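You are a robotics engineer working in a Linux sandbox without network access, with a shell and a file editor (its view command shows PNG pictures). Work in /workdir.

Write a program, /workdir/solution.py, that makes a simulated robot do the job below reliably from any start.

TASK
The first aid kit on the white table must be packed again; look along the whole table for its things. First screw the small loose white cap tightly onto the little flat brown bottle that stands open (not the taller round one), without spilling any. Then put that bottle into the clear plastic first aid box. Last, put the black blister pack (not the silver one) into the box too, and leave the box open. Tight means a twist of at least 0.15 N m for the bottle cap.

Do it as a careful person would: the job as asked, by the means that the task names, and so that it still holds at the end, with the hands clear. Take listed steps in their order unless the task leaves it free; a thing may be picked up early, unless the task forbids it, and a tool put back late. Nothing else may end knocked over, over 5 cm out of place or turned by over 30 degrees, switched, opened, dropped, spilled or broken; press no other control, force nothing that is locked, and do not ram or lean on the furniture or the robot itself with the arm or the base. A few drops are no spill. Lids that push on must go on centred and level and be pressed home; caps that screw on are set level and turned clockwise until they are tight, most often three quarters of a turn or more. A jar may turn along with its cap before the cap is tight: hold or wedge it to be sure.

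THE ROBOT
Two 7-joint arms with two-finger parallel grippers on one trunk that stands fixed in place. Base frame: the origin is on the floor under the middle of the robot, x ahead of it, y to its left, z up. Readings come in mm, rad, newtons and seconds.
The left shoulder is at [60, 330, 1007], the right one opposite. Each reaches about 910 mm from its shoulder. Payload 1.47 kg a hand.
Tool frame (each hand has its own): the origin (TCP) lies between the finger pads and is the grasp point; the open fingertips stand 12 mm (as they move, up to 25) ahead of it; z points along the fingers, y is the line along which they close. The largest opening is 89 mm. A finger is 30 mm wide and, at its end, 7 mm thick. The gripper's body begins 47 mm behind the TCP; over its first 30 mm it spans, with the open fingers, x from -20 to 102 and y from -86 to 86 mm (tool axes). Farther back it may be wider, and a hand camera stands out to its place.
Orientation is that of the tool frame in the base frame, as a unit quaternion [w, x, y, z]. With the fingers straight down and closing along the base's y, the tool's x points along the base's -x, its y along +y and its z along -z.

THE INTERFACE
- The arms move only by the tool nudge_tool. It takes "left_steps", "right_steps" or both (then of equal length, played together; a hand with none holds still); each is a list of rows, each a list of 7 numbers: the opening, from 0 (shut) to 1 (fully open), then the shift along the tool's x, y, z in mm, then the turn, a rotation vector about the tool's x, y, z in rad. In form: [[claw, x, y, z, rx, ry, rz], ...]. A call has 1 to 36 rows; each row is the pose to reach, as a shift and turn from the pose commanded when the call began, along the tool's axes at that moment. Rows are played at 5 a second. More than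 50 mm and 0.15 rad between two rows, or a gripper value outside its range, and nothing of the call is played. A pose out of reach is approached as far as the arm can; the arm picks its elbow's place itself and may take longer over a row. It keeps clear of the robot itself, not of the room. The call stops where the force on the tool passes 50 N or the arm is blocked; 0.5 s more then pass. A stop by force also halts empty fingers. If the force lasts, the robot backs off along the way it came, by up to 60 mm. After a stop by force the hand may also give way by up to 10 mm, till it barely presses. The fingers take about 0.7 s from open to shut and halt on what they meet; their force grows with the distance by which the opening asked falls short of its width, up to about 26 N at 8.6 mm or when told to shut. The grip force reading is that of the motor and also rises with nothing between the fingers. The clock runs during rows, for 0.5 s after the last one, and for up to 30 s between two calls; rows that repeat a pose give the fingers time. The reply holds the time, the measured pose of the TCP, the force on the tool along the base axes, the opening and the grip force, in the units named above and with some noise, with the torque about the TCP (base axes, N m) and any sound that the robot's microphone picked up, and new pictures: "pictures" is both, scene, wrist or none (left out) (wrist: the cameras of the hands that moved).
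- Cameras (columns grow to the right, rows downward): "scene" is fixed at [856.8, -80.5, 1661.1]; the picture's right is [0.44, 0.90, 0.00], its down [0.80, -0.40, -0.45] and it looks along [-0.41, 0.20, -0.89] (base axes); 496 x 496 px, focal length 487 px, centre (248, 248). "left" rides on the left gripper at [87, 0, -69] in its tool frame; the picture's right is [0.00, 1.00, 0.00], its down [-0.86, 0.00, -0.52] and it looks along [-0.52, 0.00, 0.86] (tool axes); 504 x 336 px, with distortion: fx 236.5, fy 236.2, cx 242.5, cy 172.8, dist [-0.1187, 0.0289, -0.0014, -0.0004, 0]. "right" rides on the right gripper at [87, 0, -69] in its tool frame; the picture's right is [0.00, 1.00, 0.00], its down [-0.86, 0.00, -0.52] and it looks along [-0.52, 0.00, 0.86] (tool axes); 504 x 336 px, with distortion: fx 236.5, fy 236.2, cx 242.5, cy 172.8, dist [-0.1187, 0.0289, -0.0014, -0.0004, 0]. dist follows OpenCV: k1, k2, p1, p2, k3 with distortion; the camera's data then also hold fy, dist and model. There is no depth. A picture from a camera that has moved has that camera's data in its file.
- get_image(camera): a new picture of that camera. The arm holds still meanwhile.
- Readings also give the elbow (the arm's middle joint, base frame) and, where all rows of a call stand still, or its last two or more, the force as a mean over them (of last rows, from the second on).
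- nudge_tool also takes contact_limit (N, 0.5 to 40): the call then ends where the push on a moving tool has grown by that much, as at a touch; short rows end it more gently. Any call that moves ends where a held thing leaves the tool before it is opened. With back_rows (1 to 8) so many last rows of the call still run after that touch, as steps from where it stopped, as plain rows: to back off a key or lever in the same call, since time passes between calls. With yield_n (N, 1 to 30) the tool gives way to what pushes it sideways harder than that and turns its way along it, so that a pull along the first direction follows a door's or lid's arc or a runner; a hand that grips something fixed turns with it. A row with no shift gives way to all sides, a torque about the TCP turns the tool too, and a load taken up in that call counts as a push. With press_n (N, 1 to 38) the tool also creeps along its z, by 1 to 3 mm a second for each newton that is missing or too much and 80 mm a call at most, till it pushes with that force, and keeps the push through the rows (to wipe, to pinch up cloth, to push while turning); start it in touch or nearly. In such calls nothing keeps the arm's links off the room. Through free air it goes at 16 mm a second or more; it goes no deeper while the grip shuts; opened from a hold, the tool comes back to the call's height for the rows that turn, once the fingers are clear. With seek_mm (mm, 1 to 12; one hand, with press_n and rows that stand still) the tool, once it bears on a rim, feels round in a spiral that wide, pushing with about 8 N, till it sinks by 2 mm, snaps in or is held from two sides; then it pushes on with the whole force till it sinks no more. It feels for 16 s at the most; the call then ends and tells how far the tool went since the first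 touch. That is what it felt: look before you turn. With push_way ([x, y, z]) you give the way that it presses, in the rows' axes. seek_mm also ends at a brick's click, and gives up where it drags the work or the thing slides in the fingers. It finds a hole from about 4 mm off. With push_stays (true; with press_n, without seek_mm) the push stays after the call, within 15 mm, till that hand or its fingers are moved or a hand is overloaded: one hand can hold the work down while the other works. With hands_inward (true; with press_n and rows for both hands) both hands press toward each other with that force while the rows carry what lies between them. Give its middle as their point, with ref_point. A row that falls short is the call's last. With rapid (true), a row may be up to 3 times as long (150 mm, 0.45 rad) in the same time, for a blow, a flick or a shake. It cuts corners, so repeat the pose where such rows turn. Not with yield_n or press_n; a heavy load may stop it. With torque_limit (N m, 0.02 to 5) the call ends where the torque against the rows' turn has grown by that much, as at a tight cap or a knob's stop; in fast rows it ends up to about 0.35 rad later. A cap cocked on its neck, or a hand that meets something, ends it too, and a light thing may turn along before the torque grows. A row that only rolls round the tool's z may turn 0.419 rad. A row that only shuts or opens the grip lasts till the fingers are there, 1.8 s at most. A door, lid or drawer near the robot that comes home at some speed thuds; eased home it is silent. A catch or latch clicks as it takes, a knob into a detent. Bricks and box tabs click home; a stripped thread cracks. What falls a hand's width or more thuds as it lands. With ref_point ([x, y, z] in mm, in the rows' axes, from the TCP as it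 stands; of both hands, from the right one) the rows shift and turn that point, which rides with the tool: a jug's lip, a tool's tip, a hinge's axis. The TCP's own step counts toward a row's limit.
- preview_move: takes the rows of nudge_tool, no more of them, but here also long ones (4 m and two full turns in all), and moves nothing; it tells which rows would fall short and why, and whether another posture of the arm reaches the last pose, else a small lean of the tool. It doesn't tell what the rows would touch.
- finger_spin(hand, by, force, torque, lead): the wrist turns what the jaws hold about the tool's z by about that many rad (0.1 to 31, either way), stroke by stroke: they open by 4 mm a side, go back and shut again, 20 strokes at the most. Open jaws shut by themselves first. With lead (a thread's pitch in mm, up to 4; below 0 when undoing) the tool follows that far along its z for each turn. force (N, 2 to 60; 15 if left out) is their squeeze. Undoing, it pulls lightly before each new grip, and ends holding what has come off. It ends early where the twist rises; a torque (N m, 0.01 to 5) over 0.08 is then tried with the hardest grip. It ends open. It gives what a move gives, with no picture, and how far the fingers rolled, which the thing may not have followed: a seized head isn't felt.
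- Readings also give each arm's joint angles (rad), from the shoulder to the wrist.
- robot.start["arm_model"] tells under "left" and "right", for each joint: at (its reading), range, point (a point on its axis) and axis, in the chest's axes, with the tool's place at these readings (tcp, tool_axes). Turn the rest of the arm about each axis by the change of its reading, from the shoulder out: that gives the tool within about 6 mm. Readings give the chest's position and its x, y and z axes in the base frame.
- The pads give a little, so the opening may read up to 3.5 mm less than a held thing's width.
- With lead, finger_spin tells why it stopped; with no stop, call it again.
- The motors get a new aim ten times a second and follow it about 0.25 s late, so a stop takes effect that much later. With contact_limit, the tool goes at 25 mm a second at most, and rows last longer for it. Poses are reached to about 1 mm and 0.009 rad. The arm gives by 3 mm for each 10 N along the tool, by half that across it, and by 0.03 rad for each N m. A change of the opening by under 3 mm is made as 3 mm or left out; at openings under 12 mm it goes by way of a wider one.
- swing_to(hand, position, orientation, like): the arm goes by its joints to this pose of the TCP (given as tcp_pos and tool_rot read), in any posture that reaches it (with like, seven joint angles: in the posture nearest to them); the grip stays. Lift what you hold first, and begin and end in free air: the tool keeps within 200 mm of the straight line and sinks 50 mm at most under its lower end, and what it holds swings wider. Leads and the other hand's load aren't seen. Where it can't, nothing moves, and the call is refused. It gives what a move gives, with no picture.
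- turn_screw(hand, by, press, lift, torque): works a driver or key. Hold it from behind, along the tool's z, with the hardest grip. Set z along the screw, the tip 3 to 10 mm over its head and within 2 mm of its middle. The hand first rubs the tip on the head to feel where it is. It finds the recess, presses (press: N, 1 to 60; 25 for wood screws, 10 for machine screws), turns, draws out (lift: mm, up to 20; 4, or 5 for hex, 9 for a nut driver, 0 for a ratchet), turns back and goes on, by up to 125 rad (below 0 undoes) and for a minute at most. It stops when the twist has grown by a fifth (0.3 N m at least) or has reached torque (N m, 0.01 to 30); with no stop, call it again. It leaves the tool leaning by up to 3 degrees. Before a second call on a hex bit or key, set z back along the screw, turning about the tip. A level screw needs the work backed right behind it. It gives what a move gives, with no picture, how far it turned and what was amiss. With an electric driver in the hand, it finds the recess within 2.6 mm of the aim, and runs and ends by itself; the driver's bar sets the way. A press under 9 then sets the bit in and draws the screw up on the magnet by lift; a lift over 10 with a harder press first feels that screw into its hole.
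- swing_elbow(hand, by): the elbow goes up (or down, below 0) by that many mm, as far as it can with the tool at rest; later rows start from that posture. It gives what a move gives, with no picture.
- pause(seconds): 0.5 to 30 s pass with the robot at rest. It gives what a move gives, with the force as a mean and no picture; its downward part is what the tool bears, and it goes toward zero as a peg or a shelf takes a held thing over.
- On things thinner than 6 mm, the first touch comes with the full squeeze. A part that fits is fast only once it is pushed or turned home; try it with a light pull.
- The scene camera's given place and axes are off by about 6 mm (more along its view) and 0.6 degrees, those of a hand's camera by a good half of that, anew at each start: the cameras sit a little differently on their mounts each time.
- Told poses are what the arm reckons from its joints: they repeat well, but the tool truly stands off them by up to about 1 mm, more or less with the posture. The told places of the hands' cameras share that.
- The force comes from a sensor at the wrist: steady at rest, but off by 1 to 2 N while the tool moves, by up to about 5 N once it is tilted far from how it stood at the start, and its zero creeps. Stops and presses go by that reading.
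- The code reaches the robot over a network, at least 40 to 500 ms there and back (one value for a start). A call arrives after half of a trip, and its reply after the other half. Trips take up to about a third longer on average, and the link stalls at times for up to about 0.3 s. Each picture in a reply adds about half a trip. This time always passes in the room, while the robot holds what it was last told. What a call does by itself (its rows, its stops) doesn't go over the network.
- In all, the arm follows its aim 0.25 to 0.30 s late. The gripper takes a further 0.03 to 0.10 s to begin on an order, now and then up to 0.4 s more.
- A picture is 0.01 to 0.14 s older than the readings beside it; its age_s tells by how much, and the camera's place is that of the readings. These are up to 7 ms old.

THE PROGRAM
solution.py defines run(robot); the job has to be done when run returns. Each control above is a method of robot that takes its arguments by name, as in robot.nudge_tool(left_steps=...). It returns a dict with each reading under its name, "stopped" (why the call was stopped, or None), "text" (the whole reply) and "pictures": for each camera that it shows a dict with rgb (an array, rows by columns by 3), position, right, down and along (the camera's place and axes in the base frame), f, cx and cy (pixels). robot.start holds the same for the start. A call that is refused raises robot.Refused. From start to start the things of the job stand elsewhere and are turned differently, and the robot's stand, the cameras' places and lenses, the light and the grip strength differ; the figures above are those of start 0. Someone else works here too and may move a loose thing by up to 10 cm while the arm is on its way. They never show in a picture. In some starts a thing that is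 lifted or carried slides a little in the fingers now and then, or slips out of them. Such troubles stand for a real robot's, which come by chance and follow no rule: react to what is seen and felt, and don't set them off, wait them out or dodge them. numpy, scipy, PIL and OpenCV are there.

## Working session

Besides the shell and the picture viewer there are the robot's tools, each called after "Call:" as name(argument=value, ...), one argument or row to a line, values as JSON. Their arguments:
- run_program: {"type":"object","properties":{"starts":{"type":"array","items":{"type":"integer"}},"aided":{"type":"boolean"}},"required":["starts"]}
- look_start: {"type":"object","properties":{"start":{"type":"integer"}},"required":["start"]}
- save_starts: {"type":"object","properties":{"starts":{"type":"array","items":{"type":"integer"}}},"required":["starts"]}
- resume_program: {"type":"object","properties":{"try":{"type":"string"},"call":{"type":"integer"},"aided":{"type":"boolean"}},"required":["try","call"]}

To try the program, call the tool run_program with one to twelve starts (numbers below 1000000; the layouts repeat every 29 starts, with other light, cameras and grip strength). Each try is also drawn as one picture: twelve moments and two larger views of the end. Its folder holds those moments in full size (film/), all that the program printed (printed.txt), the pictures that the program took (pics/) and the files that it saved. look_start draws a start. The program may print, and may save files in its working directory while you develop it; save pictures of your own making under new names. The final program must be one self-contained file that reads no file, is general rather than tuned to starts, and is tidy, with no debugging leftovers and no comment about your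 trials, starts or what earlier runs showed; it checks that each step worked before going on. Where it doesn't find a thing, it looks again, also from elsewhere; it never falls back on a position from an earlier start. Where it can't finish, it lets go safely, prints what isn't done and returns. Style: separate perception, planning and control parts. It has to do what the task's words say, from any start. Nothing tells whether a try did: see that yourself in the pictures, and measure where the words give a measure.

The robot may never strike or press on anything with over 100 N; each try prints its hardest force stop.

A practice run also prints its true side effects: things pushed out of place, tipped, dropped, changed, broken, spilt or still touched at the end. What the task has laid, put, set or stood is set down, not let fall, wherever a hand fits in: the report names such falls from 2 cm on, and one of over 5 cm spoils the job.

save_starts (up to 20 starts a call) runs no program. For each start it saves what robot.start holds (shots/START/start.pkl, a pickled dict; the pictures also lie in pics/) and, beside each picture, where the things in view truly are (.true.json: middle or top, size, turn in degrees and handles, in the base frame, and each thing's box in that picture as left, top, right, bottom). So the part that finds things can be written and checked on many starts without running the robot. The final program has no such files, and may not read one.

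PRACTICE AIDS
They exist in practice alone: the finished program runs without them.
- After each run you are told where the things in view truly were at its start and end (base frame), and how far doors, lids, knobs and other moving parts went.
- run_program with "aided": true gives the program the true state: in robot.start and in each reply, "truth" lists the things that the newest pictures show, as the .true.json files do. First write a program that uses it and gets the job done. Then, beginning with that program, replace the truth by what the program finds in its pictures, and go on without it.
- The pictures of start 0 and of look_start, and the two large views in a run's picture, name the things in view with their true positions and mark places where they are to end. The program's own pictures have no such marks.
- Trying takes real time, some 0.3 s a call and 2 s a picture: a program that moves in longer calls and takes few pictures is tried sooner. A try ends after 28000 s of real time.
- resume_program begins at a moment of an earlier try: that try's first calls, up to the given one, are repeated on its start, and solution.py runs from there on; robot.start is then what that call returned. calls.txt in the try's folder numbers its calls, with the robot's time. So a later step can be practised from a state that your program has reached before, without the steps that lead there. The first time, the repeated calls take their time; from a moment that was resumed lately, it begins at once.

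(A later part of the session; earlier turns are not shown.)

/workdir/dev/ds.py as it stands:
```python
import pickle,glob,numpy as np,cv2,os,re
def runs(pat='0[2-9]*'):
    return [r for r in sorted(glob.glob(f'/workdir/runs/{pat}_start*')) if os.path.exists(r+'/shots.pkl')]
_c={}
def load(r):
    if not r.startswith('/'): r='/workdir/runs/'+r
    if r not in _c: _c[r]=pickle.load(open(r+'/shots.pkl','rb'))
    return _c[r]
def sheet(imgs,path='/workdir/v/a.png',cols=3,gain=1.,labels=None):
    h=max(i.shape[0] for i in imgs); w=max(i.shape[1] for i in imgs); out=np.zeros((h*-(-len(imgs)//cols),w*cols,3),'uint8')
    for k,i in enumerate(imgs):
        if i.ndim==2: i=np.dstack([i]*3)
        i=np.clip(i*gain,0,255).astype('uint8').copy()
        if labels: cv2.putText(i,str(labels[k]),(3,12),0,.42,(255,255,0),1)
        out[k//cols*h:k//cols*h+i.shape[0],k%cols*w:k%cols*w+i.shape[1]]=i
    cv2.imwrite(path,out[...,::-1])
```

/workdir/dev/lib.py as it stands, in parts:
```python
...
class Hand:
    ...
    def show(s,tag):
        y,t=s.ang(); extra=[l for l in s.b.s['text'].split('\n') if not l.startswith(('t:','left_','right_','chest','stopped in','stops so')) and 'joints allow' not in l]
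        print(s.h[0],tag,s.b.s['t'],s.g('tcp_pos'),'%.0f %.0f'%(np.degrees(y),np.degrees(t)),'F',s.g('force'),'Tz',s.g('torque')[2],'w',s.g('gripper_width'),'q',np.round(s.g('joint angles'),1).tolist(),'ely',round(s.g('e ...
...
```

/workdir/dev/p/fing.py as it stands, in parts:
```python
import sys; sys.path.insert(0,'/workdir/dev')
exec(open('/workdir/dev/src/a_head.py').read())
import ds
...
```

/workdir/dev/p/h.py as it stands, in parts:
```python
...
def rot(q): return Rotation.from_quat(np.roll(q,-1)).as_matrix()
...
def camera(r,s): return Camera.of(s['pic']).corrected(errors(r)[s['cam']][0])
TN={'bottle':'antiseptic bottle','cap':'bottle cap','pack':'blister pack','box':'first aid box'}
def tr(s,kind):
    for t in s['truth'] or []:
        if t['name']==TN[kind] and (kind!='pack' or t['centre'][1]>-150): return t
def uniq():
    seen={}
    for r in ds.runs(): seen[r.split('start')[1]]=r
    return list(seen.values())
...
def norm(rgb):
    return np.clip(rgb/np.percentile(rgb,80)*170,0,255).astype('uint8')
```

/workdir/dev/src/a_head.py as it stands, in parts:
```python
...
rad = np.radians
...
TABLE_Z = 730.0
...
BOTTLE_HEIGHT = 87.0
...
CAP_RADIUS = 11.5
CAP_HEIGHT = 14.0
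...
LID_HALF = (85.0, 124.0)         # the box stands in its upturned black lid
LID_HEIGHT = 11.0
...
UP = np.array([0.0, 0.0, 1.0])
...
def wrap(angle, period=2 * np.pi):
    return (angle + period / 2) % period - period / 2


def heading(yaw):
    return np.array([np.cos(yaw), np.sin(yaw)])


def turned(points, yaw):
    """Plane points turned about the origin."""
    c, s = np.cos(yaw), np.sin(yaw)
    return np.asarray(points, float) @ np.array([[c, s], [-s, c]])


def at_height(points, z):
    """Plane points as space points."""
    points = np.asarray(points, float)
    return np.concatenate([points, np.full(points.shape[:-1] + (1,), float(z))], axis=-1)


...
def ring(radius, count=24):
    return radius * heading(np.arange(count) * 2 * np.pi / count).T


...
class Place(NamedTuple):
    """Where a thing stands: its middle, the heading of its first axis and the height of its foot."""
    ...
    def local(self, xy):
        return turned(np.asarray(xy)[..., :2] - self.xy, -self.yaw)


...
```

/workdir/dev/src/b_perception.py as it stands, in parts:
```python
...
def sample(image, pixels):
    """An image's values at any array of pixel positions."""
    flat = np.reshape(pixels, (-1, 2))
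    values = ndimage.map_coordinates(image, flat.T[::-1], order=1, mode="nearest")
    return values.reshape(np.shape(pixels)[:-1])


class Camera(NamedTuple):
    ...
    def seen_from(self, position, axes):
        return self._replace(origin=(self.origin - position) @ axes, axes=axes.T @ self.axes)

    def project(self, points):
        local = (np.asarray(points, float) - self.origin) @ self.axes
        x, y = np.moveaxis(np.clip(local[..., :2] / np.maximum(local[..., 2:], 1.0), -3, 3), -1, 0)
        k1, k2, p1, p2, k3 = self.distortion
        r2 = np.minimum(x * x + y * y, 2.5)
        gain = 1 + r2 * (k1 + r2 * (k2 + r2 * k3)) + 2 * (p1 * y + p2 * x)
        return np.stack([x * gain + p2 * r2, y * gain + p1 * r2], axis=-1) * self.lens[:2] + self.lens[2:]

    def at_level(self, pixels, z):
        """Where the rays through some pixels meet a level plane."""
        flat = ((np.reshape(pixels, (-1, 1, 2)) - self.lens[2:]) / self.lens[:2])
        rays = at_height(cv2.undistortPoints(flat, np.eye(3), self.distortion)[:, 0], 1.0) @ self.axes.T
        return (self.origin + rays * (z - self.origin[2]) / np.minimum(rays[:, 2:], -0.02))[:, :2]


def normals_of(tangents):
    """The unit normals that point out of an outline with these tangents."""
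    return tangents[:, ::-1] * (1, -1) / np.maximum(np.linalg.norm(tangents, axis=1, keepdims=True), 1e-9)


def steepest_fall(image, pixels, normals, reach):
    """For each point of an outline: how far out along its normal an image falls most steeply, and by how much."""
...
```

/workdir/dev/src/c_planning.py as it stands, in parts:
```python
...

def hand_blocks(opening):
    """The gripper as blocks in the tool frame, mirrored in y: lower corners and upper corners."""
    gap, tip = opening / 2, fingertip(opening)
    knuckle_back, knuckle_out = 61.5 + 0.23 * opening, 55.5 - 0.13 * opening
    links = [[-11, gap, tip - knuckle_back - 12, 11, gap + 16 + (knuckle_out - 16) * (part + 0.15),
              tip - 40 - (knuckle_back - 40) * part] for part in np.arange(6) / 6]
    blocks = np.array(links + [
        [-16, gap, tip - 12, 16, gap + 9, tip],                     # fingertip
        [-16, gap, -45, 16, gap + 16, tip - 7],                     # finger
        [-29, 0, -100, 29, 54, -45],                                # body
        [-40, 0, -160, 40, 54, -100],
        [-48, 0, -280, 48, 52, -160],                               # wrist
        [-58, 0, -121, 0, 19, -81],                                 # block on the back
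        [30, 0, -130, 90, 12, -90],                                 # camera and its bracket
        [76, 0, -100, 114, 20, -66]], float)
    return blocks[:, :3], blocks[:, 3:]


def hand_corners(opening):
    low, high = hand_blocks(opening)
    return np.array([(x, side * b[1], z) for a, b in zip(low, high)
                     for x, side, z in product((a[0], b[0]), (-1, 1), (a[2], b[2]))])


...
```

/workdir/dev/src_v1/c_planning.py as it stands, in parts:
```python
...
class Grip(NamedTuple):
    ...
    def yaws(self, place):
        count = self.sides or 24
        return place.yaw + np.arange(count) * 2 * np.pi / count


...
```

View /workdir/v/a.png

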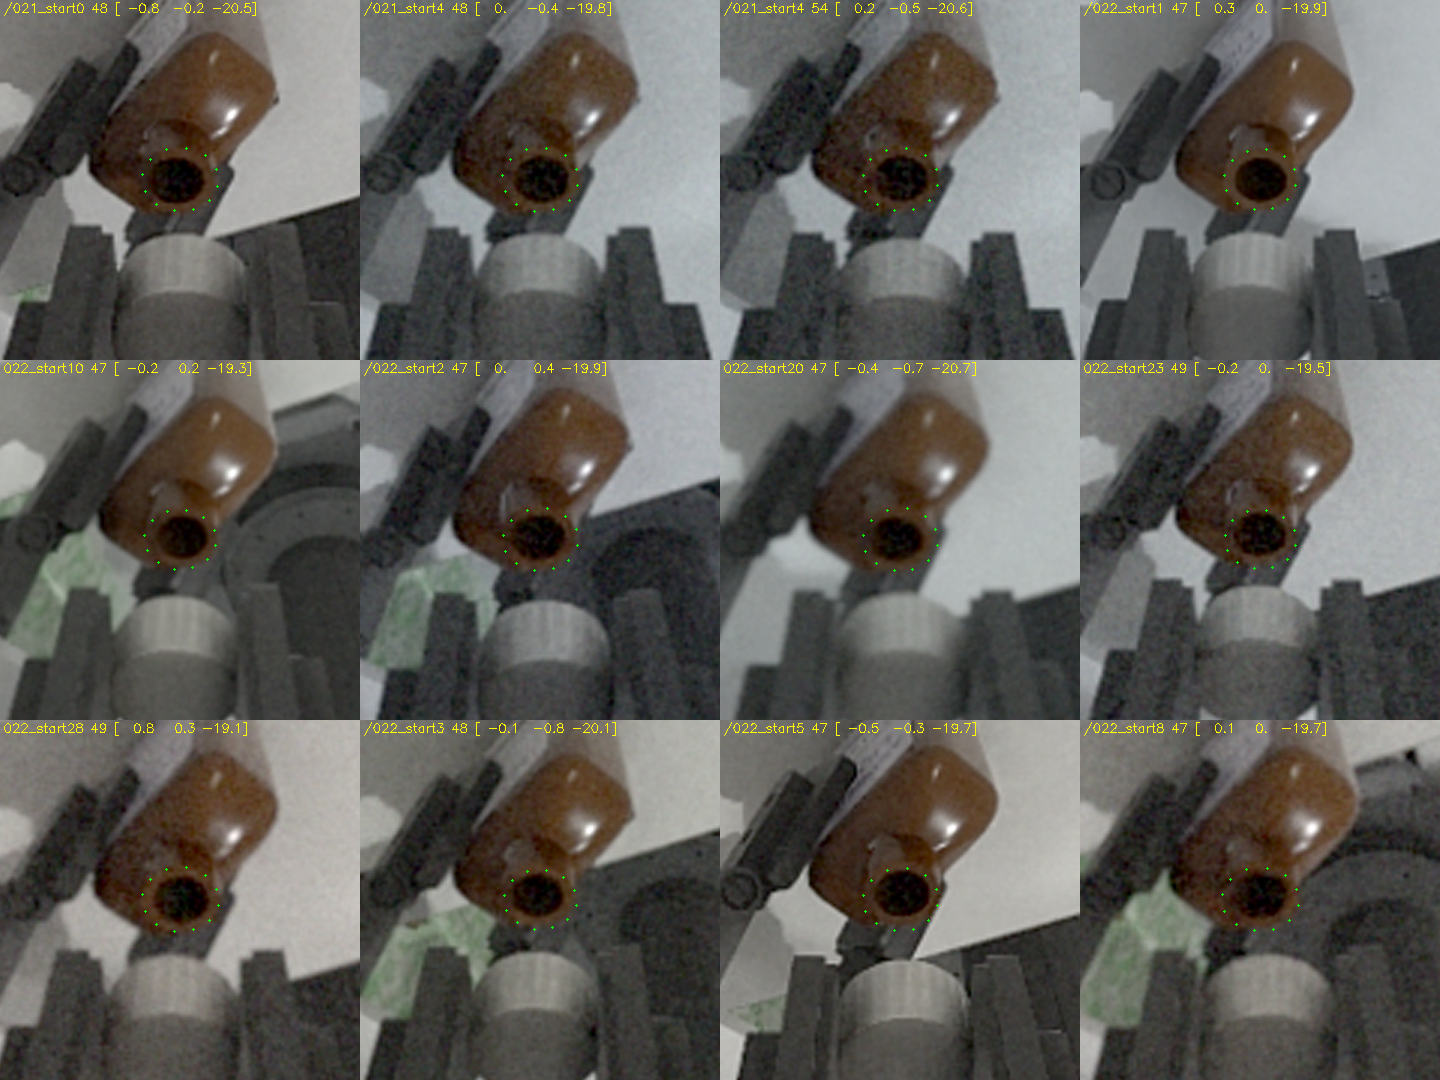

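```bash
cd /workdir/dev && python3 - <<'E'
import re
a=open('src/a_head.py').read(); c=open('src/c_planning.py').read()
i=c.index('def hand_blocks'); j=c.index('def hand_corners')
blk=c[i:j]; c=c[:i]+c[j:]
a=a.rstrip('\n')+'\n\n\n'+blk
open('src/a_head.py','w').write(a); open('src/c_planning.py','w').write(c)
E
cat >> src/b_perception.py <<'E'


# ---- pictures ----

class View:
    """A hand camera's picture, freed of its colour cast and scaled so that the white table is about 1."""

    def __init__(self, rgb, camera, own_hand):
        rgb = rgb.astype(np.float32) + 0.5
        grey = rgb.mean(axis=2)
        light = grey > np.percentile(grey, 45)
        self.camera, self.clear = camera, ~own_hand
        self.colour = rgb / np.median(rgb[light] / grey[light, None], axis=0) / np.percentile(grey, 70)
        self.shade = np.log(cv2.GaussianBlur(self.colour.mean(axis=2), (0, 0), 0.6) + 0.06)
        red, green, blue = np.moveaxis(cv2.GaussianBlur(self.colour, (0, 0), 0.8), 2, 0)
        redness = (red - green) / ((red + green + blue) / 3 + 0.05)
        self.brown = np.clip((redness - 0.12) / 0.25, 0, 1) * np.clip((0.75 - red) / 0.2, 0, 1) * self.clear

    def shows(self, pixels):
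        """Which pixel positions lie in the picture and clear of the hand."""
        columns, rows = np.moveaxis(np.round(pixels).astype(int), -1, 0)
        height, width = self.clear.shape
        within = (columns > 0) & (columns < width - 1) & (rows > 0) & (rows < height - 1)
        return within & self.clear[rows * within, columns * within]

    def laid_flat(self, image, points):
        """An image's values at a grid of space points; nan where the view does not show them."""
        pixels = self.camera.project(points).astype(np.float32)
        values = cv2.remap(image, pixels, None, cv2.INTER_LINEAR)
        values[~self.shows(pixels)] = np.nan
        return values


def hand_mask(camera, opening, size):
    """The pixels that the fingers and the gripper's body take up; the camera is given in the tool frame."""
    mask = np.zeros(size, np.uint8)
    for low, high in list(zip(*hand_blocks(opening)))[:9]:
        corners = np.array(list(product(*zip(np.maximum(low, (-99, 0, -60)), np.maximum(high, (-99, 0, -60))))))
        for side in (-1, 1):
            cv2.fillConvexPoly(mask, cv2.convexHull(np.round(camera.project(corners * (1, side, 1))).astype(np.int32)), 1)
    return mask > 0


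def grid(low, high, step):
    return np.stack(np.meshgrid(*(np.arange(a, b + step / 2, step) for a, b in zip(low, high)), indexing="ij"), axis=-1)


# ---- things that are known by their outline ----

class Outline(NamedTuple):
    """The edge of a thing's level top, which is lighter (contrast over 0) or darker than what lies round it."""
    points: np.ndarray
    normals: np.ndarray
    height: float
    contrast: float
    margin: float           # the search compares spots this far inside and outside of the edge
    yaws: tuple = (0.0,)
    foot: float = None      # the height of the lower edge, if the sides look like the top

    @classmethod
    def disc(cls, radius, *rest):
        return cls(ring(radius), ring(1.0), *rest)

    @classmethod
    def rectangle(cls, half, corner, *rest):
        normals = np.repeat(np.round(ring(1.0, 4)), 8, axis=0)
        points = normals * half + normals[:, ::-1] * np.subtract(half, corner) * np.tile(np.linspace(-1, 1, 8), 4)[:, None]
        return cls(points, normals, *rest)

    def search(self, views, low, high, z):
        """(score, place) for the places in an area that look most like the thing, the best first."""
        step = self.margin / 2
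        border = int((np.linalg.norm(self.points, axis=1).max() + self.margin) / step) + 2
        spots = grid(low - border * step, high + border * step, step)
        shades = [view.laid_flat(view.shade, at_height(spots, z + self.height)) for view in views]
        spots = spots[border:-border, border:-border]
        rows, columns = spots.shape[:2]
        scores = []
        for yaw in self.yaws:
            total, count = np.zeros((2, rows, columns), np.float32)
            inner, outer = (np.round(turned(self.points + side * self.margin * self.normals, yaw) / step).astype(int) + border
                            for side in (-1, 1))
            for shade, ((a, b), (c, d)) in product(shades, zip(inner, outer)):
                steps = (shade[a:a + rows, b:b + columns] - shade[c:c + rows, d:d + columns]) / self.contrast
                total += np.fmin(np.fmax(steps, -1), 1) * (steps == steps)
                count += steps == steps
            scores.append(total / np.maximum(count, 0.7 * len(self.points) * min(len(views), 2)))
        best, turns = ndimage.gaussian_filter(np.max(scores, axis=0), 1.0), np.argmax(scores, axis=0)
        peaks = sorted(zip(*np.nonzero((best == ndimage.maximum_filter(best, 9)) & (best > 0.1))), key=lambda p: -best[p])
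        return [(best[peak], Place(spots[peak], self.yaws[turns[peak]], z)) for peak in peaks[:6]]

    def _edges(self, view, place, reach):
        """The outline's points that a view shows: their heights, and the pixels, normals and strengths of their edges."""
        facing = np.sum((place.local(view.camera.origin) - self.points) * self.normals, axis=1) > 0
        heights = np.where(facing, self.height if self.foot is None else self.foot, self.height)
        pixels, beside = (view.camera.project(place.points(points) + heights[:, None] * UP)
                          for points in (self.points, self.points + turned(self.normals, -np.pi / 2)))
        normals = normals_of(beside - pixels)
        reach = 1.5 + reach * np.median(np.linalg.norm(beside - pixels, axis=1))
        shifts, falls = steepest_fall(view.shade / self.contrast, pixels, normals, reach)
        shown = view.shows(pixels + 2 * normals) & view.shows(pixels - 2 * normals)
        return heights, pixels + shifts[:, None] * normals, normals, np.clip(2 * falls, 0, 1) * shown, shown

    def fit(self, views, place):
        """The nearby place that suits the edges in some views best, and the share of the outline that they bear out."""
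        for reach in (self.margin, self.margin / 3, 0):
            edges = [(view, *self._edges(view, place, reach)) for view in views]

            def moved(change):
                return place._replace(xy=place.xy + change[:2], yaw=place.yaw + change[2] / 50 * (len(self.yaws) > 1))

            def misses(change):
                points = moved(change).points(self.points)
                return np.concatenate([np.sum((view.camera.project(points + heights[:, None] * UP) - pixels) * normals, axis=1)
                                       for view, heights, pixels, normals, _, _ in edges])

            weights, shown = (np.concatenate([edge[k] for edge in edges]) for k in (4, 5))
            change = optimize.least_squares(lambda change: np.r_[weights * misses(change), change / 30], np.zeros(3),
                                            loss="cauchy" if reach == 0 else "soft_l1", f_scale=0.6).x
            support = np.sum(weights * (np.abs(misses(change)) < 1.2)) / max(shown.sum(), 0.7 * len(self.points))
            place = moved(change)
        return place, support


LID = Outline.rectangle(LID_HALF, 32, LID_HEIGHT, -0.4, 10.0, rad(np.arange(-90, 90, 6)), 3.0)
PACK = Outline.rectangle((31.0, 28.5), 6, 1.0, -0.7, 5.0, rad(np.arange(0, 180, 9)))
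CAP = Outline.disc(CAP_RADIUS, CAP_HEIGHT, 0.12, 3.0)
MOUTH = Outline.disc(6.2, BOTTLE_HEIGHT, -0.25, 1.6)


# ---- the bottle, which is known by its brown glass ----

class Glass:
    """The bottle's surface as a mesh, to compare with the brown in a view."""
    SECTIONS = np.array([(0, 24, 11.5, 5), (60, 25.5, 13.3, 5), (66, 24.5, 12.5, 4.5), (71, 19, 10.5, 3.3),
                         (75, 8.2, 8.2, 2), (87, 8.2, 8.2, 2)])      # height, half length, half width, squareness
    LABEL = (21.5, 60.0)    # half width and top

    def __init__(self):
        heights = np.r_[0:60:5, 60:69:2, 69:76, 78:88:3]
        length, width, squareness = (np.interp(heights, self.SECTIONS[:, 0], values)[:, None] for values in self.SECTIONS.T[1:])
        x, y = heading(np.linspace(0, 2 * np.pi, 49))
        scale = (np.abs(x) ** squareness + np.abs(y) ** squareness) ** (-1 / squareness)
        self.mesh = np.stack([length * x * scale, width * y * scale, heights[:, None] + 0 * scale], axis=-1)
        self.middles, first, second = self._cells(self.mesh)
        self.normals = np.cross(first, second)
        self.normals /= np.linalg.norm(self.normals, axis=-1, keepdims=True)
        self.bare = (np.abs(self.middles[..., 0]) > self.LABEL[0]) | (self.middles[..., 2] > self.LABEL[1])

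    @staticmethod
    def _cells(mesh):
        """The middle and the two diagonals of each cell of a mesh."""
        a, b, c, d = mesh[:-1, :-1], mesh[:-1, 1:], mesh[1:, 1:], mesh[1:, :-1]
        return (a + b + c + d) / 4, c - a, d - b

    def _drawn(self, view, place, capped):
        """For each cell: its pixel, its area in the picture and how brown it should look."""
        pixels, first, second = self._cells(view.camera.project(place.points(self.mesh[..., :2]) + self.mesh[..., 2:] * UP))
        areas = np.maximum(first[..., 1] * second[..., 0] - first[..., 0] * second[..., 1], 0) / 2
        rays = np.r_[place.local(view.camera.origin), view.camera.origin[2] - place.z] - self.middles
        facing = np.sum(rays * self.normals, axis=-1) / np.linalg.norm(rays, axis=-1)
        brown = np.clip((facing - 0.12) / 0.3, 0, 1) * self.bare
        radius, top = (CAP_RADIUS, BOTTLE_HEIGHT + 3) if capped else (8.0, BOTTLE_HEIGHT)
        for level in np.linspace(77, top, 4):       # the neck or the cap hides what lies behind it
            rise = np.maximum(level - self.middles[..., 2:], 0) / np.maximum(rays[..., 2:], 1)
            apart = np.linalg.norm(self.middles[..., :2] + rise * rays[..., :2], axis=-1)
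            brown = brown * np.where(capped or self.middles[..., 2] < 75, np.clip((apart - radius) / 2 + 0.5, 0, 1), 0.9)
        return pixels, areas * view.shows(pixels), brown

    def _gain(self, views, images, place, capped):
        """How much of the views' brown the bottle explains at a place, less what it would wrongly show."""
        gain = 0.0
        for view, image in zip(views, images):
            pixels, areas, brown = self._drawn(view, place, capped)
            gain += np.sum(areas * brown * (2 * cv2.remap(image, pixels.astype(np.float32), None, cv2.INTER_LINEAR) - brown))
        return gain

    def likeness(self, views, place, capped):
        """From 0 to 1: how well the bottle's glass and the brown near it cover each other."""
        shared, whole = 0.0, 20.0
        for view in views:
            pixels, areas, brown = self._drawn(view, place, capped)
            near = np.zeros(view.brown.shape, np.uint8)
            halo = view.camera.project(np.vstack([place.points(ring(40), height) for height in (0, BOTTLE_HEIGHT + 12)]))
            cv2.fillConvexPoly(near, cv2.convexHull(np.round(halo).astype(np.int32)), 1)
            shared += 2 * np.sum(areas * brown * sample(view.brown, pixels))
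            whole += np.sum(areas * brown ** 2) + np.sum(near * view.brown ** 2)
        return shared / whole

    def search(self, views, z):
        """Spots where a bottle may stand: under the patches of brown."""
        spots = []
        for view in views:
            _, _, stats, middles = cv2.connectedComponentsWithStats(cv2.dilate(np.uint8(view.brown > 0.6), np.ones((3, 3))))
            for area, middle in zip(stats[1:, cv2.CC_STAT_AREA], middles[1:]):
                if area > 90:
                    spots += [view.camera.at_level(middle, z + height)[0] for height in (68, 45)]
        return spots

    def fit(self, views, xy, z, capped):
        """The place near a spot that explains most of the brown."""
        guess = None
        for blur, span in ((2.5, 8.0), (0.5, 2.0)):
            images = [cv2.GaussianBlur(view.brown, (0, 0), blur) for view in views]

            def loss(guess):
                return -self._gain(views, images, Place(guess[:2], guess[2] / 30, z), capped)

            if guess is None:
                guess = min((np.r_[xy + shift, 30 * yaw] for shift in [np.zeros(2), *ring(9, 6)]
                             for yaw in rad(np.arange(0, 180, 30))), key=loss)
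            guess = optimize.minimize(loss, guess, method="Nelder-Mead", options={
                "initial_simplex": guess + span * np.eye(4, 3), "xatol": span / 20, "fatol": np.inf}).x
        return Place(guess[:2], guess[2] / 30, z)
E
cat >> p/h.py <<'E'
def view(r,s):
    c=camera(r,s); rgb=s['pic']['rgb']
    return View(rgb,c,hand_mask(c.seen_from(s['tcp_pos'],rot(s['tool_rot'])),s['gripper_width'],rgb.shape[:2]))
def tplace(t): return Place(np.array(t['centre'][:2]),rad(t['yaw']),t['foot_top_z'][0])
def survey(r):
    S=[s for s in ds.load(r)['shots'] if 'survey' in s['tag'] and s['cam']!='scene'][:4]
    T={k:next((tr(s,k) for s in S if tr(s,k)),None) for k in TN}
    return [view(r,s) for s in S],T
def err(p,t,kind):
    per={'bottle':np.pi,'pack':np.pi,'box':np.pi,'cap':1e-6}[kind]
    return np.r_[p.xy-t['centre'][:2],np.degrees(wrap(p.yaw-rad(t['yaw']),per))].round(1)
import time
E
cat > p/t4.py <<'E'
from h import *
lo,hi=np.array([280.,-800]),np.array([1000.,520])
for r in uniq():
    V,T=survey(r); out=[]
    for kind,O in(('box',LID),('pack',PACK),('cap',CAP)):
        t0=time.time(); C=O.search(V,lo,hi,TABLE_Z); t1=time.time()-t0
        F=[(s,)+O.fit(V,p) for s,p in C[:3]]
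        out.append(f"{kind} {err(F[0][1],T[kind],kind)} "+' '.join(f"{s:.2f}/{q:.2f}" for s,p,q in F)+f" {t1:.1f}s")
    print(r[-7:],' | '.join(out))
V,T=survey('028_start2'); ds.sheet([np.where(v.clear[...,None],v.colour*170,v.colour*170+(80,0,0)) for v in V],cols=2)
E
cd p; python3 t4.py
```

```text
_start0 box [ 1.2  0.6 -0.4] 0.87/0.86 0.61/0.59 0.59/0.51 0.4s | pack [1.3 1.5 0.5] 0.97/1.00 0.50/0.37 0.47/0.49 0.9s | cap [ 81.3 397.9   0. ] 0.84/0.61 0.70/0.61 0.70/0.59 0.3s
_start4 box [-0.7 -2.5 -0.1] 0.80/0.79 0.61/0.63 0.51/0.51 0.3s | pack [-0.4 -1.1 -0.2] 0.58/1.00 0.47/0.46 0.45/0.40 0.9s | cap [ 215.7 -210.     0. ] 0.74/0.55 0.74/0.74 0.72/0.56 0.2s
_start1 box [ 3.   0.1 -0.1] 0.84/0.84 0.54/0.42 0.53/0.34 0.4s | pack [2.1 0.1 0.4] 0.62/0.57 0.55/0.50 0.51/0.59 0.9s | cap [ 184.8 -519.8    0. ] 0.91/0.79 0.88/0.68 0.79/0.73 0.2s
start10 box [1.3 0.2 0.1] 0.85/0.82 0.60/0.51 0.55/0.44 0.4s | pack [-0.5  0.5  1.7] 0.96/0.95 0.55/0.52 0.50/0.46 0.9s | cap [ 188.8 -525.5    0. ] 0.91/0.82 0.81/0.65 0.74/0.67 0.2s
start16 box [ 2.5  1.3 -0.2] 0.85/0.78 0.61/0.57 0.57/0.52 0.5s | pack [ 0.6  1.7 -0.4] 0.96/0.92 0.46/0.52 0.44/0.40 1.0s | cap [ 82.  396.7   0. ] 0.80/0.67 0.79/0.61 0.67/0.67 0.2s
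_start2 box [ 3.2 -0.5 -0.2] 0.90/0.79 0.62/0.60 0.57/0.56 0.3s | pack [2.8 0.  0.2] 0.96/0.94 0.48/0.58 0.46/0.57 0.9s | cap [ 81.6 395.4   0. ] 0.86/0.68 0.73/0.57 0.72/0.52 0.2s
start20 box [ 0.2 -0.8 -0.4] 0.86/0.69 0.54/0.42 0.53/0.44 0.4s | pack [-3.3 -2.  89.3] 0.96/0.85 0.51/0.57 0.49/0.46 0.9s | cap [ 184.2 -514.1    0. ] 0.94/0.85 0.87/0.70 0.80/0.58 0.2s
start21 box [ 0.5  1.  -0.6] 0.89/0.88 0.59/0.56 0.58/0.56 0.3s | pack [ 0.2  1.5 -0.2] 0.96/0.68 0.45/0.39 0.44/0.50 0.9s | cap [ 80.3 397.5   0. ] 0.86/0.65 0.75/0.64 0.72/0.62 0.3s
start23 box [ 1.4 -1.   0.3] 0.90/0.80 0.62/0.47 0.58/0.51 0.3s | pack [ 0.7 -1.8 -4. ] 0.95/0.63 0.47/0.43 0.45/0.55 0.9s | cap [ 80.3 395.4   0. ] 0.88/0.74 0.70/0.67 0.70/0.71 0.3s
start28 box [-0.5  0.4 -0.5] 0.84/0.68 0.58/0.51 0.56/0.52 0.3s | pack [-0.4  0.6 -0.3] 0.79/0.56 0.53/0.50 0.48/0.47 0.9s | cap [ 77.5 396.5   0. ] 0.82/0.65 0.76/0.57 0.75/0.73 0.3s
_start3 box [ 2.1 -0.9  0.2] 0.89/0.89 0.60/0.57 0.57/0.57 0.4s | pack [ 0.6 -2.5 -0.7] 0.72/0.53 0.49/0.38 0.46/0.55 0.9s | cap [ 81.3 394.5   0. ] 0.87/0.69 0.75/0.70 0.71/0.61 0.2s
_start5 box [ 4.  -1.6 -0.1] 0.82/0.70 0.58/0.51 0.57/0.45 0.3s | pack [ 4.6 -0.4 -0.3] 0.80/0.50 0.50/0.47 0.45/0.50 0.9s | cap [ 79.4 393.4   0. ] 0.70/0.57 0.69/0.52 0.69/0.75 0.2s
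_start8 box [ 3.2 -1.7 -0.3] 0.93/0.66 0.62/0.46 0.58/0.57 0.3s | pack [ 0.5 -3.4  2.7] 0.94/0.67 0.45/0.49 0.45/0.42 0.9s | cap [  12.7 -485.4    0. ] 0.76/0.62 0.74/0.65 0.72/0.65 0.3sTraceback (most recent call last):
  File "/workdir/dev/p/t4.py", line 8, in <module>
    out.append(f"{kind} {err(F[0][1],T[kind],kind)} "+' '.join(f"{s:.2f}/{q:.2f}" for s,p,q in F)+f" {t1:.1f}s")
                         ~~~^^^^^^^^^^^^^^^^^^^^^^
  File "/workdir/dev/p/h.py", line 38, in err
    return np.r_[p.xy-t['centre'][:2],np.degrees(wrap(p.yaw-rad(t['yaw']),per))].round(1)
                      ~^^^^^^^^^^
TypeError: 'NoneType' object is not subscriptable
```

```bash
cd /workdir/dev && cat > p/t5.py <<'E'
from h import *
# learn lid / pack outline sizes and heights from true places
for kind,O,half,corner in(('box',LID,LID_HALF,32),('pack',PACK,(31,28.5),6)):
    rows=[]
    for r in ds.runs():
        for s in ds.load(r)['shots']:
            t=s['cam']!='scene' and tr(s,kind)
            if not t or t['tilt']>2 or (kind=='pack' and t['foot_top_z'][0]>731): continue
            c=camera(r,s); uv=c.project(t['centre'])
            if not(100<uv[0]<400 and 40<uv[1]<230): continue
            v=view(r,s); p=tplace(t)._replace(z=730.)
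            h,px,n,w,sh=O._edges(v,p,2.5)
            ok=w>.5
            if ok.sum()<16: continue
            q=p.local(c.at_level(px,730+O.height)); off=((q-O.points)*O.normals).sum(1)
            cam=p.local(c.origin); slope=((O.points-cam)*O.normals).sum(1)/(c.origin[2]-730-O.height)
            rows+=[(o,sl,abs(nn[0])>.5,c.origin[2]) for o,sl,nn,k in zip(off,slope,O.normals,ok) if k]
    R=np.array(rows)
    for ax in(1,0):
        print(kind,'axis',1-ax,[(round(a,1),round(float(np.median(R[m,0])),2),int(m.sum())) for a in np.arange(-.8,.8,.2) if (m:=(R[:,2]==ax)&(R[:,1]>a)&(R[:,1]<=a+.2)).sum()>20])
E
cd p; python3 t5.py 2>&1 | sed 's/np.float64//g'
```

```text
box axis 0 [((-0.2), -1.73, 182), ((-0.0), -1.26, 256), ((0.2), -0.63, 1693), ((0.4), -0.4, 283)]
box axis 1 [((-0.2), -0.4, 48), ((-0.0), -1.22, 134), ((0.2), 0.16, 1239), ((0.4), -0.62, 841), ((0.6), 0.17, 34)]
pack axis 0 [((-0.6), 0.2, 64), ((-0.4), 0.22, 259), ((-0.2), -0.45, 512), ((-0.0), -0.77, 671), ((0.2), -1.44, 672), ((0.4), -2.86, 342)]
pack axis 1 [((-0.8), 0.28, 112), ((-0.6), 0.5, 80), ((-0.4), 0.41, 493), ((-0.2), -0.14, 311), ((-0.0), -1.22, 672), ((0.2), -1.11, 312), ((0.4), -3.38, 515), ((0.6), 0.37, 26)]
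```

```bash
cd /workdir/dev && python3 - <<'E'
s=open('src/b_perception.py').read()
s=s.replace('''    height: float
    contrast: float''','''    levels: tuple           # the heights at which its edge shows on the camera's side and on the far side
    contrast: float''').replace('''    foot: float = None      # the height of the lower edge, if the sides look like the top
''','')
s=s.replace("at_height(spots, z + self.height)","at_height(spots, z + np.mean(self.levels))")
s=s.replace("np.where(facing, self.height if self.foot is None else self.foot, self.height)","np.where(facing, *self.levels)")
s=s.replace("for peak in peaks[:6]]","for peak in peaks[:40]]")
i=s.index('LID = Outline'); j=s.index('\n\n# ---- the bottle')
s=s[:i]+'''LID = Outline.rectangle((84.3, 123.7), 32, (5.0, LID_HEIGHT), -0.4, 10.0, rad(np.arange(-90, 90, 6)))
PACK = Outline.rectangle((31.0, 28.5), 6, (1.0, -3.5), -0.7, 5.0, rad(np.arange(0, 180, 9)))
CAP = Outline.disc(CAP_RADIUS, (CAP_HEIGHT,) * 2, 0.12, 3.0)
MOUTH = Outline.disc(6.2, (BOTTLE_HEIGHT,) * 2, -0.25, 1.6)
'''+s[j:]
s+='''

GLASS = Glass()


def colours(views, points):
    """For each view that shows most of some space points: the colours there."""
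    for view in views:
        pixels = view.camera.project(points)
        shown = view.shows(pixels)
        if shown.mean() > 0.5:
            yield np.stack([sample(view.colour[..., k], pixels[shown]) for k in range(3)], axis=-1)


def tint(colour):
    return np.ptp(colour, axis=-1) / (colour.mean(axis=-1) + 0.15)


def patch(radius):
    return np.vstack([ring(radius * part, 12) for part in (0.33, 0.66, 1.0)])
'''
open('src/b_perception.py','w').write(s)
E
cat > p/t4.py <<'E'
from h import *
lo,hi=np.array([280.,-800]),np.array([1000.,520])
for r in uniq()[:-1]:
    V,T=survey(r); box=tplace(T['box']); out=[]
    inb=lambda p:np.all(np.abs(box.local(p.xy))<LID_HALF)
    for s,p in [c for c in PACK.search(V,lo,hi,TABLE_Z) if not inb(c[1])][:3]:
        p,q=PACK.fit(V,p); dk=[np.percentile(c.mean(1),80) for c in colours(V,p.points(patch(26),3))]
        out.append(f"{(p.xy-T['pack']['centre'][:2]).round()} {s:.2f}/{q:.2f} {np.round(dk,2)}")
    print(r[-7:],' | '.join(out))
for r in uniq()[:-1]:
    V,T=survey(r); box=tplace(T['box']); out=[]
    inb=lambda p:np.all(np.abs(box.local(p.xy))<LID_HALF)
    for s,p in [c for c in CAP.search(V,lo,hi,TABLE_Z) if not inb(c[1])]:
        pl=[]
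        for v in V:
            top=list(colours([v],p.points(patch(8),14))); sur=list(colours([v],p.points(np.vstack([ring(k,20) for k in(24,29,34)]))))
            if top and sur:
                m=np.median(top[0].mean(1)); d=np.log(sur[0].mean(1)/m); pl.append(np.mean((d>-.3)&(d<.2)&(tint(sur[0])<.12))*np.mean(np.abs(np.log(top[0].mean(1)/m))<.12))
        out.append((s*np.mean(pl) if pl else 0,s,np.round(pl,1),(p.xy-T['cap']['centre'][:2]).round()))
    print(r[-7:],' | '.join(f"{d} {a:.2f} {s:.2f} {pl}" for a,s,pl,d in sorted(out,key=lambda o:-o[0])[:3]))
E
cd p; python3 t4.py
```

```text
_start0 [1. 2.] 0.97/1.00 [0.12 0.12] | [  90. -883.] 0.45/0.51 [0.63 0.66] | [ -48. -841.] 0.44/0.39 [0.96 0.89]
_start4 [-1. -1.] 0.59/1.00 [0.14] | [ -87. -470.] 0.48/0.61 [1.37 0.22] | [ 398. -860.] 0.45/0.36 [0.51]
_start1 [3. 1.] 0.61/1.00 [0.12] | [   74. -1053.] 0.50/0.39 [0.22 0.98] | [ 294. -690.] 0.49/0.56 [0.7 0.7]
start10 [2. 1.] 0.96/0.50 [0.16 0.14] | [   53. -1110.] 0.54/0.46 [0.22] | [ 159. -750.] 0.51/0.41 [0.78]
start16 [0. 2.] 0.95/0.88 [0.11 0.14] | [ 215. -715.] 0.44/0.41 [1.   1.08] | [ 217. -620.] 0.44/0.39 [0.8]
_start2 [3. 1.] 0.96/1.00 [0.14 0.12] | [-242. -343.] 0.48/0.62 [0.46 0.31] | [ -33. -972.] 0.47/0.53 [0.66 0.65]
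start20 [-4.  1.] 0.96/0.61 [0.1  0.11] | [   44. -1071.] 0.51/0.53 [0.21] | [ -78. -908.] 0.49/0.50 [1.04 0.55]
start21 [0. 2.] 0.96/0.98 [0.14 0.17] | [ 103. -863.] 0.44/0.52 [0.66 0.66] | [ -35. -819.] 0.43/0.40 [0.96 1.02]
start23 [ 2. -1.] 0.95/0.97 [0.14 0.17] | [ -88. -582.] 0.46/0.41 [0.52 0.79 0.51 0.46] | [ -73. -961.] 0.45/0.46 [0.63 0.66]
start28 [1. 1.] 0.79/1.00 [0.11] | [-115. -912.] 0.48/0.43 [1.01 0.57] | [ -22. -643.] 0.47/0.47 [0.99 0.74 1.11]
_start3 [ 1. -0.] 0.74/0.94 [0.15] | [ -42. -916.] 0.44/0.36 [1.02 0.95] | [ -30. -921.] 0.44/0.40 [0.75 0.56]
_start5 [ 3. -2.] 0.78/0.70 [0.11 0.16 0.16] | [ -32. -769.] 0.50/0.44 [1.08 0.65] | [ 104. -816.] 0.45/0.49 [0.69 0.69]
_start8 [ 1. -2.] 0.94/0.91 [0.11 0.12] | [ 153. -839.] 0.44/0.42 [1.04 1.09] | [  46. -979.] 0.44/0.50 [0.65 0.64]
_start0 [ 162. -308.] 0.39 0.54 [0.7 0.7] | [-189.   62.] 0.38 0.53 [0.7] | [ 172. -303.] 0.38 0.56 [0.6 0.7]
_start4 [ 168. -300.] 0.41 0.57 [0.7 0.7] | [ 178. -298.] 0.41 0.58 [0.7 0.7] | [  -2. -406.] 0.39 0.55 [0.7 0.7]
_start1 [ 176. -340.] 0.46 0.62 [0.8 0.7] | [ 186. -520.] 0.43 0.91 [0.5 0.5] | [ 137. -514.] 0.39 0.72 [0.5 0.6]
start10 [ 1. -0.] 0.46 0.57 [1.  0.6 0.6 1. ] | [ 190. -526.] 0.45 0.91 [0.6 0.4] | [ 178. -342.] 0.44 0.62 [0.7 0.8]
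start16 [ 168. -300.] 0.46 0.64 [0.7 0.7] | [1. 2.] 0.43 0.47 [1.  0.8 0.8 1. ] | [ 151. -310.] 0.41 0.55 [0.7 0.8]
_start2 [ 158. -304.] 0.41 0.56 [0.7 0.7] | [ 171. -298.] 0.40 0.60 [0.7 0.7] | [ 183. -297.] 0.36 0.56 [0.7 0.6]
start20 [ 184. -514.] 0.45 0.94 [0.5 0.4] | [ 136. -508.] 0.42 0.74 [0.5 0.6] | [ 171. -299.] 0.38 0.54 [0.7 0.7]
start21 [ 159. -308.] 0.41 0.54 [0.8 0.7] | [ 171. -302.] 0.40 0.58 [0.7 0.7] | [ 183. -298.] 0.40 0.59 [0.7 0.7]
start23 [ 177. -304.] 0.39 0.56 [0.7 0.7] | [ -4. 548.] 0.38 0.55 [0.7] | [ 189. -303.] 0.36 0.55 [0.6 0.7]
start28 [ 92. 504.] 0.44 0.54 [0.7 0.9] | [  -6. -412.] 0.40 0.59 [0.6 0.7] | [ 173. -340.] 0.39 0.60 [0.7 0.6]
_start3 [ 178. -340.] 0.38 0.63 [0.6 0.6] | [ 184. -303.] 0.36 0.56 [0.6 0.6] | [   0. -411.] 0.33 0.52 [0.6 0.6]
_start5 [ 176. -336.] 0.36 0.57 [0.6 0.6] | [ 179. -298.] 0.35 0.55 [0.7 0.6] | [ 204. -474.] 0.30 0.54 [0.6 0.5]
_start8 [ 169. -300.] 0.46 0.68 [0.7 0.7] | [-350.  460.] 0.33 0.48 [0.7] | [  -6. -405.] 0.31 0.54 [0.6 0.6]
```

```bash
cd /workdir/dev && cat >> src/b_perception.py <<'E'


def slopes(shade):
    """An image's gradient, with strong edges counting little more than faint ones."""
    gradient = np.dstack(np.gradient(cv2.GaussianBlur(shade, (0, 0), 0.8)))
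    return np.nan_to_num(gradient / (np.linalg.norm(gradient, axis=2, keepdims=True) + 0.05)).astype(np.float32)


def cap_likeness(view, place):
    """From 0 to 1: how like a white cap on bare table a spot looks, with its lit top and its shaded side."""
    spots = grid((-28.5, -28.5), (28.5, 28.5), 1.5)
    shade = view.laid_flat(view.shade, place.points(spots, CAP_HEIGHT))
    if np.isnan(shade[8:-8, 8:-8]).any():
        return None
    foot = place.local(view.camera.origin) * CAP_HEIGHT / (view.camera.origin[2] - place.z)
    top, *lower = (np.linalg.norm(spots[2:-2, 2:-2] - part * foot, axis=2) - CAP_RADIUS for part in np.linspace(0, 1, 5))
    around = -0.15 * np.exp(-np.maximum(lower[-1], 0) / 6)
    side = np.clip(0.5 - np.min(lower, axis=0) / 1.5, 0, 1)
    expected = (around * (1 - side) - 0.4 * side) * np.clip(0.5 + top / 1.5, 0, 1)
    return float(cv2.matchTemplate(slopes(shade), slopes(expected), cv2.TM_CCORR_NORMED).max())
E
sed -i 's/for peak in peaks\[:40\]\]/for peak in peaks[:300]]/' src/b_perception.py
cat > p/t4.py <<'E'
from h import *
lo,hi=np.array([280.,-800]),np.array([1000.,520])
for r in uniq()[:-1]:
    V,T=survey(r); box=tplace(T['box']); out=[]; t0=time.time()
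    inb=lambda p:np.all(np.abs(box.local(p.xy))<LID_HALF)
    for k,(s,p) in enumerate([c for c in CAP.search(V,lo,hi,TABLE_Z) if not inb(c[1])]):
        pl=[x for v in V if (x:=cap_likeness(v,p)) is not None]
        out.append((np.sum(sorted(pl)[-2:])/2,s,np.round(pl,2),(p.xy-T['cap']['centre'][:2]).round(),k))
    print(r[-7:],' | '.join(f"{d} {a:.2f} {s:.2f} #{k} {pl}" for a,s,pl,d,k in sorted(out,key=lambda o:-o[0])[:3]),round(time.time()-t0,1))
E
cd p; python3 t4.py
```

```text
_start0 [0. 0.] 0.64 0.29 #241 [0.52 0.52 0.29 0.77] | [ -58. -399.] 0.48 0.29 #245 [0.5  0.46] | [ 176. -340.] 0.41 0.63 #8 [0.39 0.44] 0.9
_start4 [-2.  0.] 0.79 0.39 #95 [0.79 0.72 0.8 ] | [ 174. -336.] 0.46 0.63 #9 [0.42 0.49] | [224. 495.] 0.43 0.30 #214 [0.43 0.44] 0.8
_start1 [ 0. -0.] 0.63 0.57 #16 [0.5  0.53 0.73] | [ 176. -340.] 0.45 0.62 #13 [0.4  0.49] | [200. 158.] 0.43 0.26 #260 [0.25 0.35 0.14 0.51] 1.2
start10 [ 1. -0.] 0.81 0.57 #11 [0.86 0.58 0.73 0.75] | [  91. -344.] 0.36 0.31 #173 [0.38 0.34] | [ -47. -509.] 0.35 0.33 #144 [0.47 0.23] 1.1
start16 [1. 2.] 0.79 0.47 #24 [0.85 0.55 0.72 0.73] | [ 151. -310.] 0.39 0.55 #10 [0.41 0.36] | [ 110. -280.] 0.34 0.27 #268 [0.3  0.38] 0.9
_start2 [2. 2.] 0.81 0.41 #82 [0.85 0.52 0.77 0.75] | [ 183. -297.] 0.42 0.56 #18 [0.41 0.43] | [ 174. -334.] 0.42 0.48 #50 [0.39 0.44] 0.8
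start20 [0. 2.] 0.79 0.27 #262 [0.85 0.52 0.73] | [159. 150.] 0.49 0.28 #244 [ 0.14  0.49 -0.04  0.48] | [ 176. -336.] 0.44 0.56 #22 [0.38 0.49] 0.9
start21 [0. 0.] 0.82 0.49 #42 [0.84 0.59 0.77 0.79] | [ 183. -298.] 0.42 0.59 #14 [0.42 0.43] | [ 18. 585.] 0.41 0.28 #262 [0.39 0.43] 1.4
start23 [ 3. -3.] 0.82 0.42 #75 [0.89 0.51 0.75 0.75] | [ -52. -398.] 0.51 0.28 #233 [0.53 0.48] | [153. 144.] 0.46 0.32 #186 [0.51 0.4  0.02 0.38] 0.9
start28 [-1. -2.] 0.85 0.45 #54 [0.85 0.72 0.85 0.79] | [ 173. -340.] 0.44 0.60 #9 [0.39 0.48] | [ 182. -302.] 0.42 0.55 #16 [0.42 0.42] 1.2
_start3 [ 3. -2.] 0.74 0.52 #31 [0.8  0.42 0.68 0.62] | [153. 146.] 0.45 0.29 #244 [0.48 0.41 0.08 0.34] | [ 178. -340.] 0.42 0.63 #8 [0.4  0.44] 1.0
_start5 [2. 2.] 0.82 0.40 #69 [0.8  0.77 0.82 0.81] | [ 176. -336.] 0.43 0.57 #10 [0.41 0.46] | [ 179. -298.] 0.41 0.55 #14 [0.4  0.42] 0.9
_start8 [-0.  0.] 0.70 0.40 #78 [0.7  0.52 0.67 0.7 ] | [ -8. 576.] 0.40 0.28 #266 [0.37 0.43] | [  42. -458.] 0.34 0.38 #96 [0.35 0.32] 0.9
```

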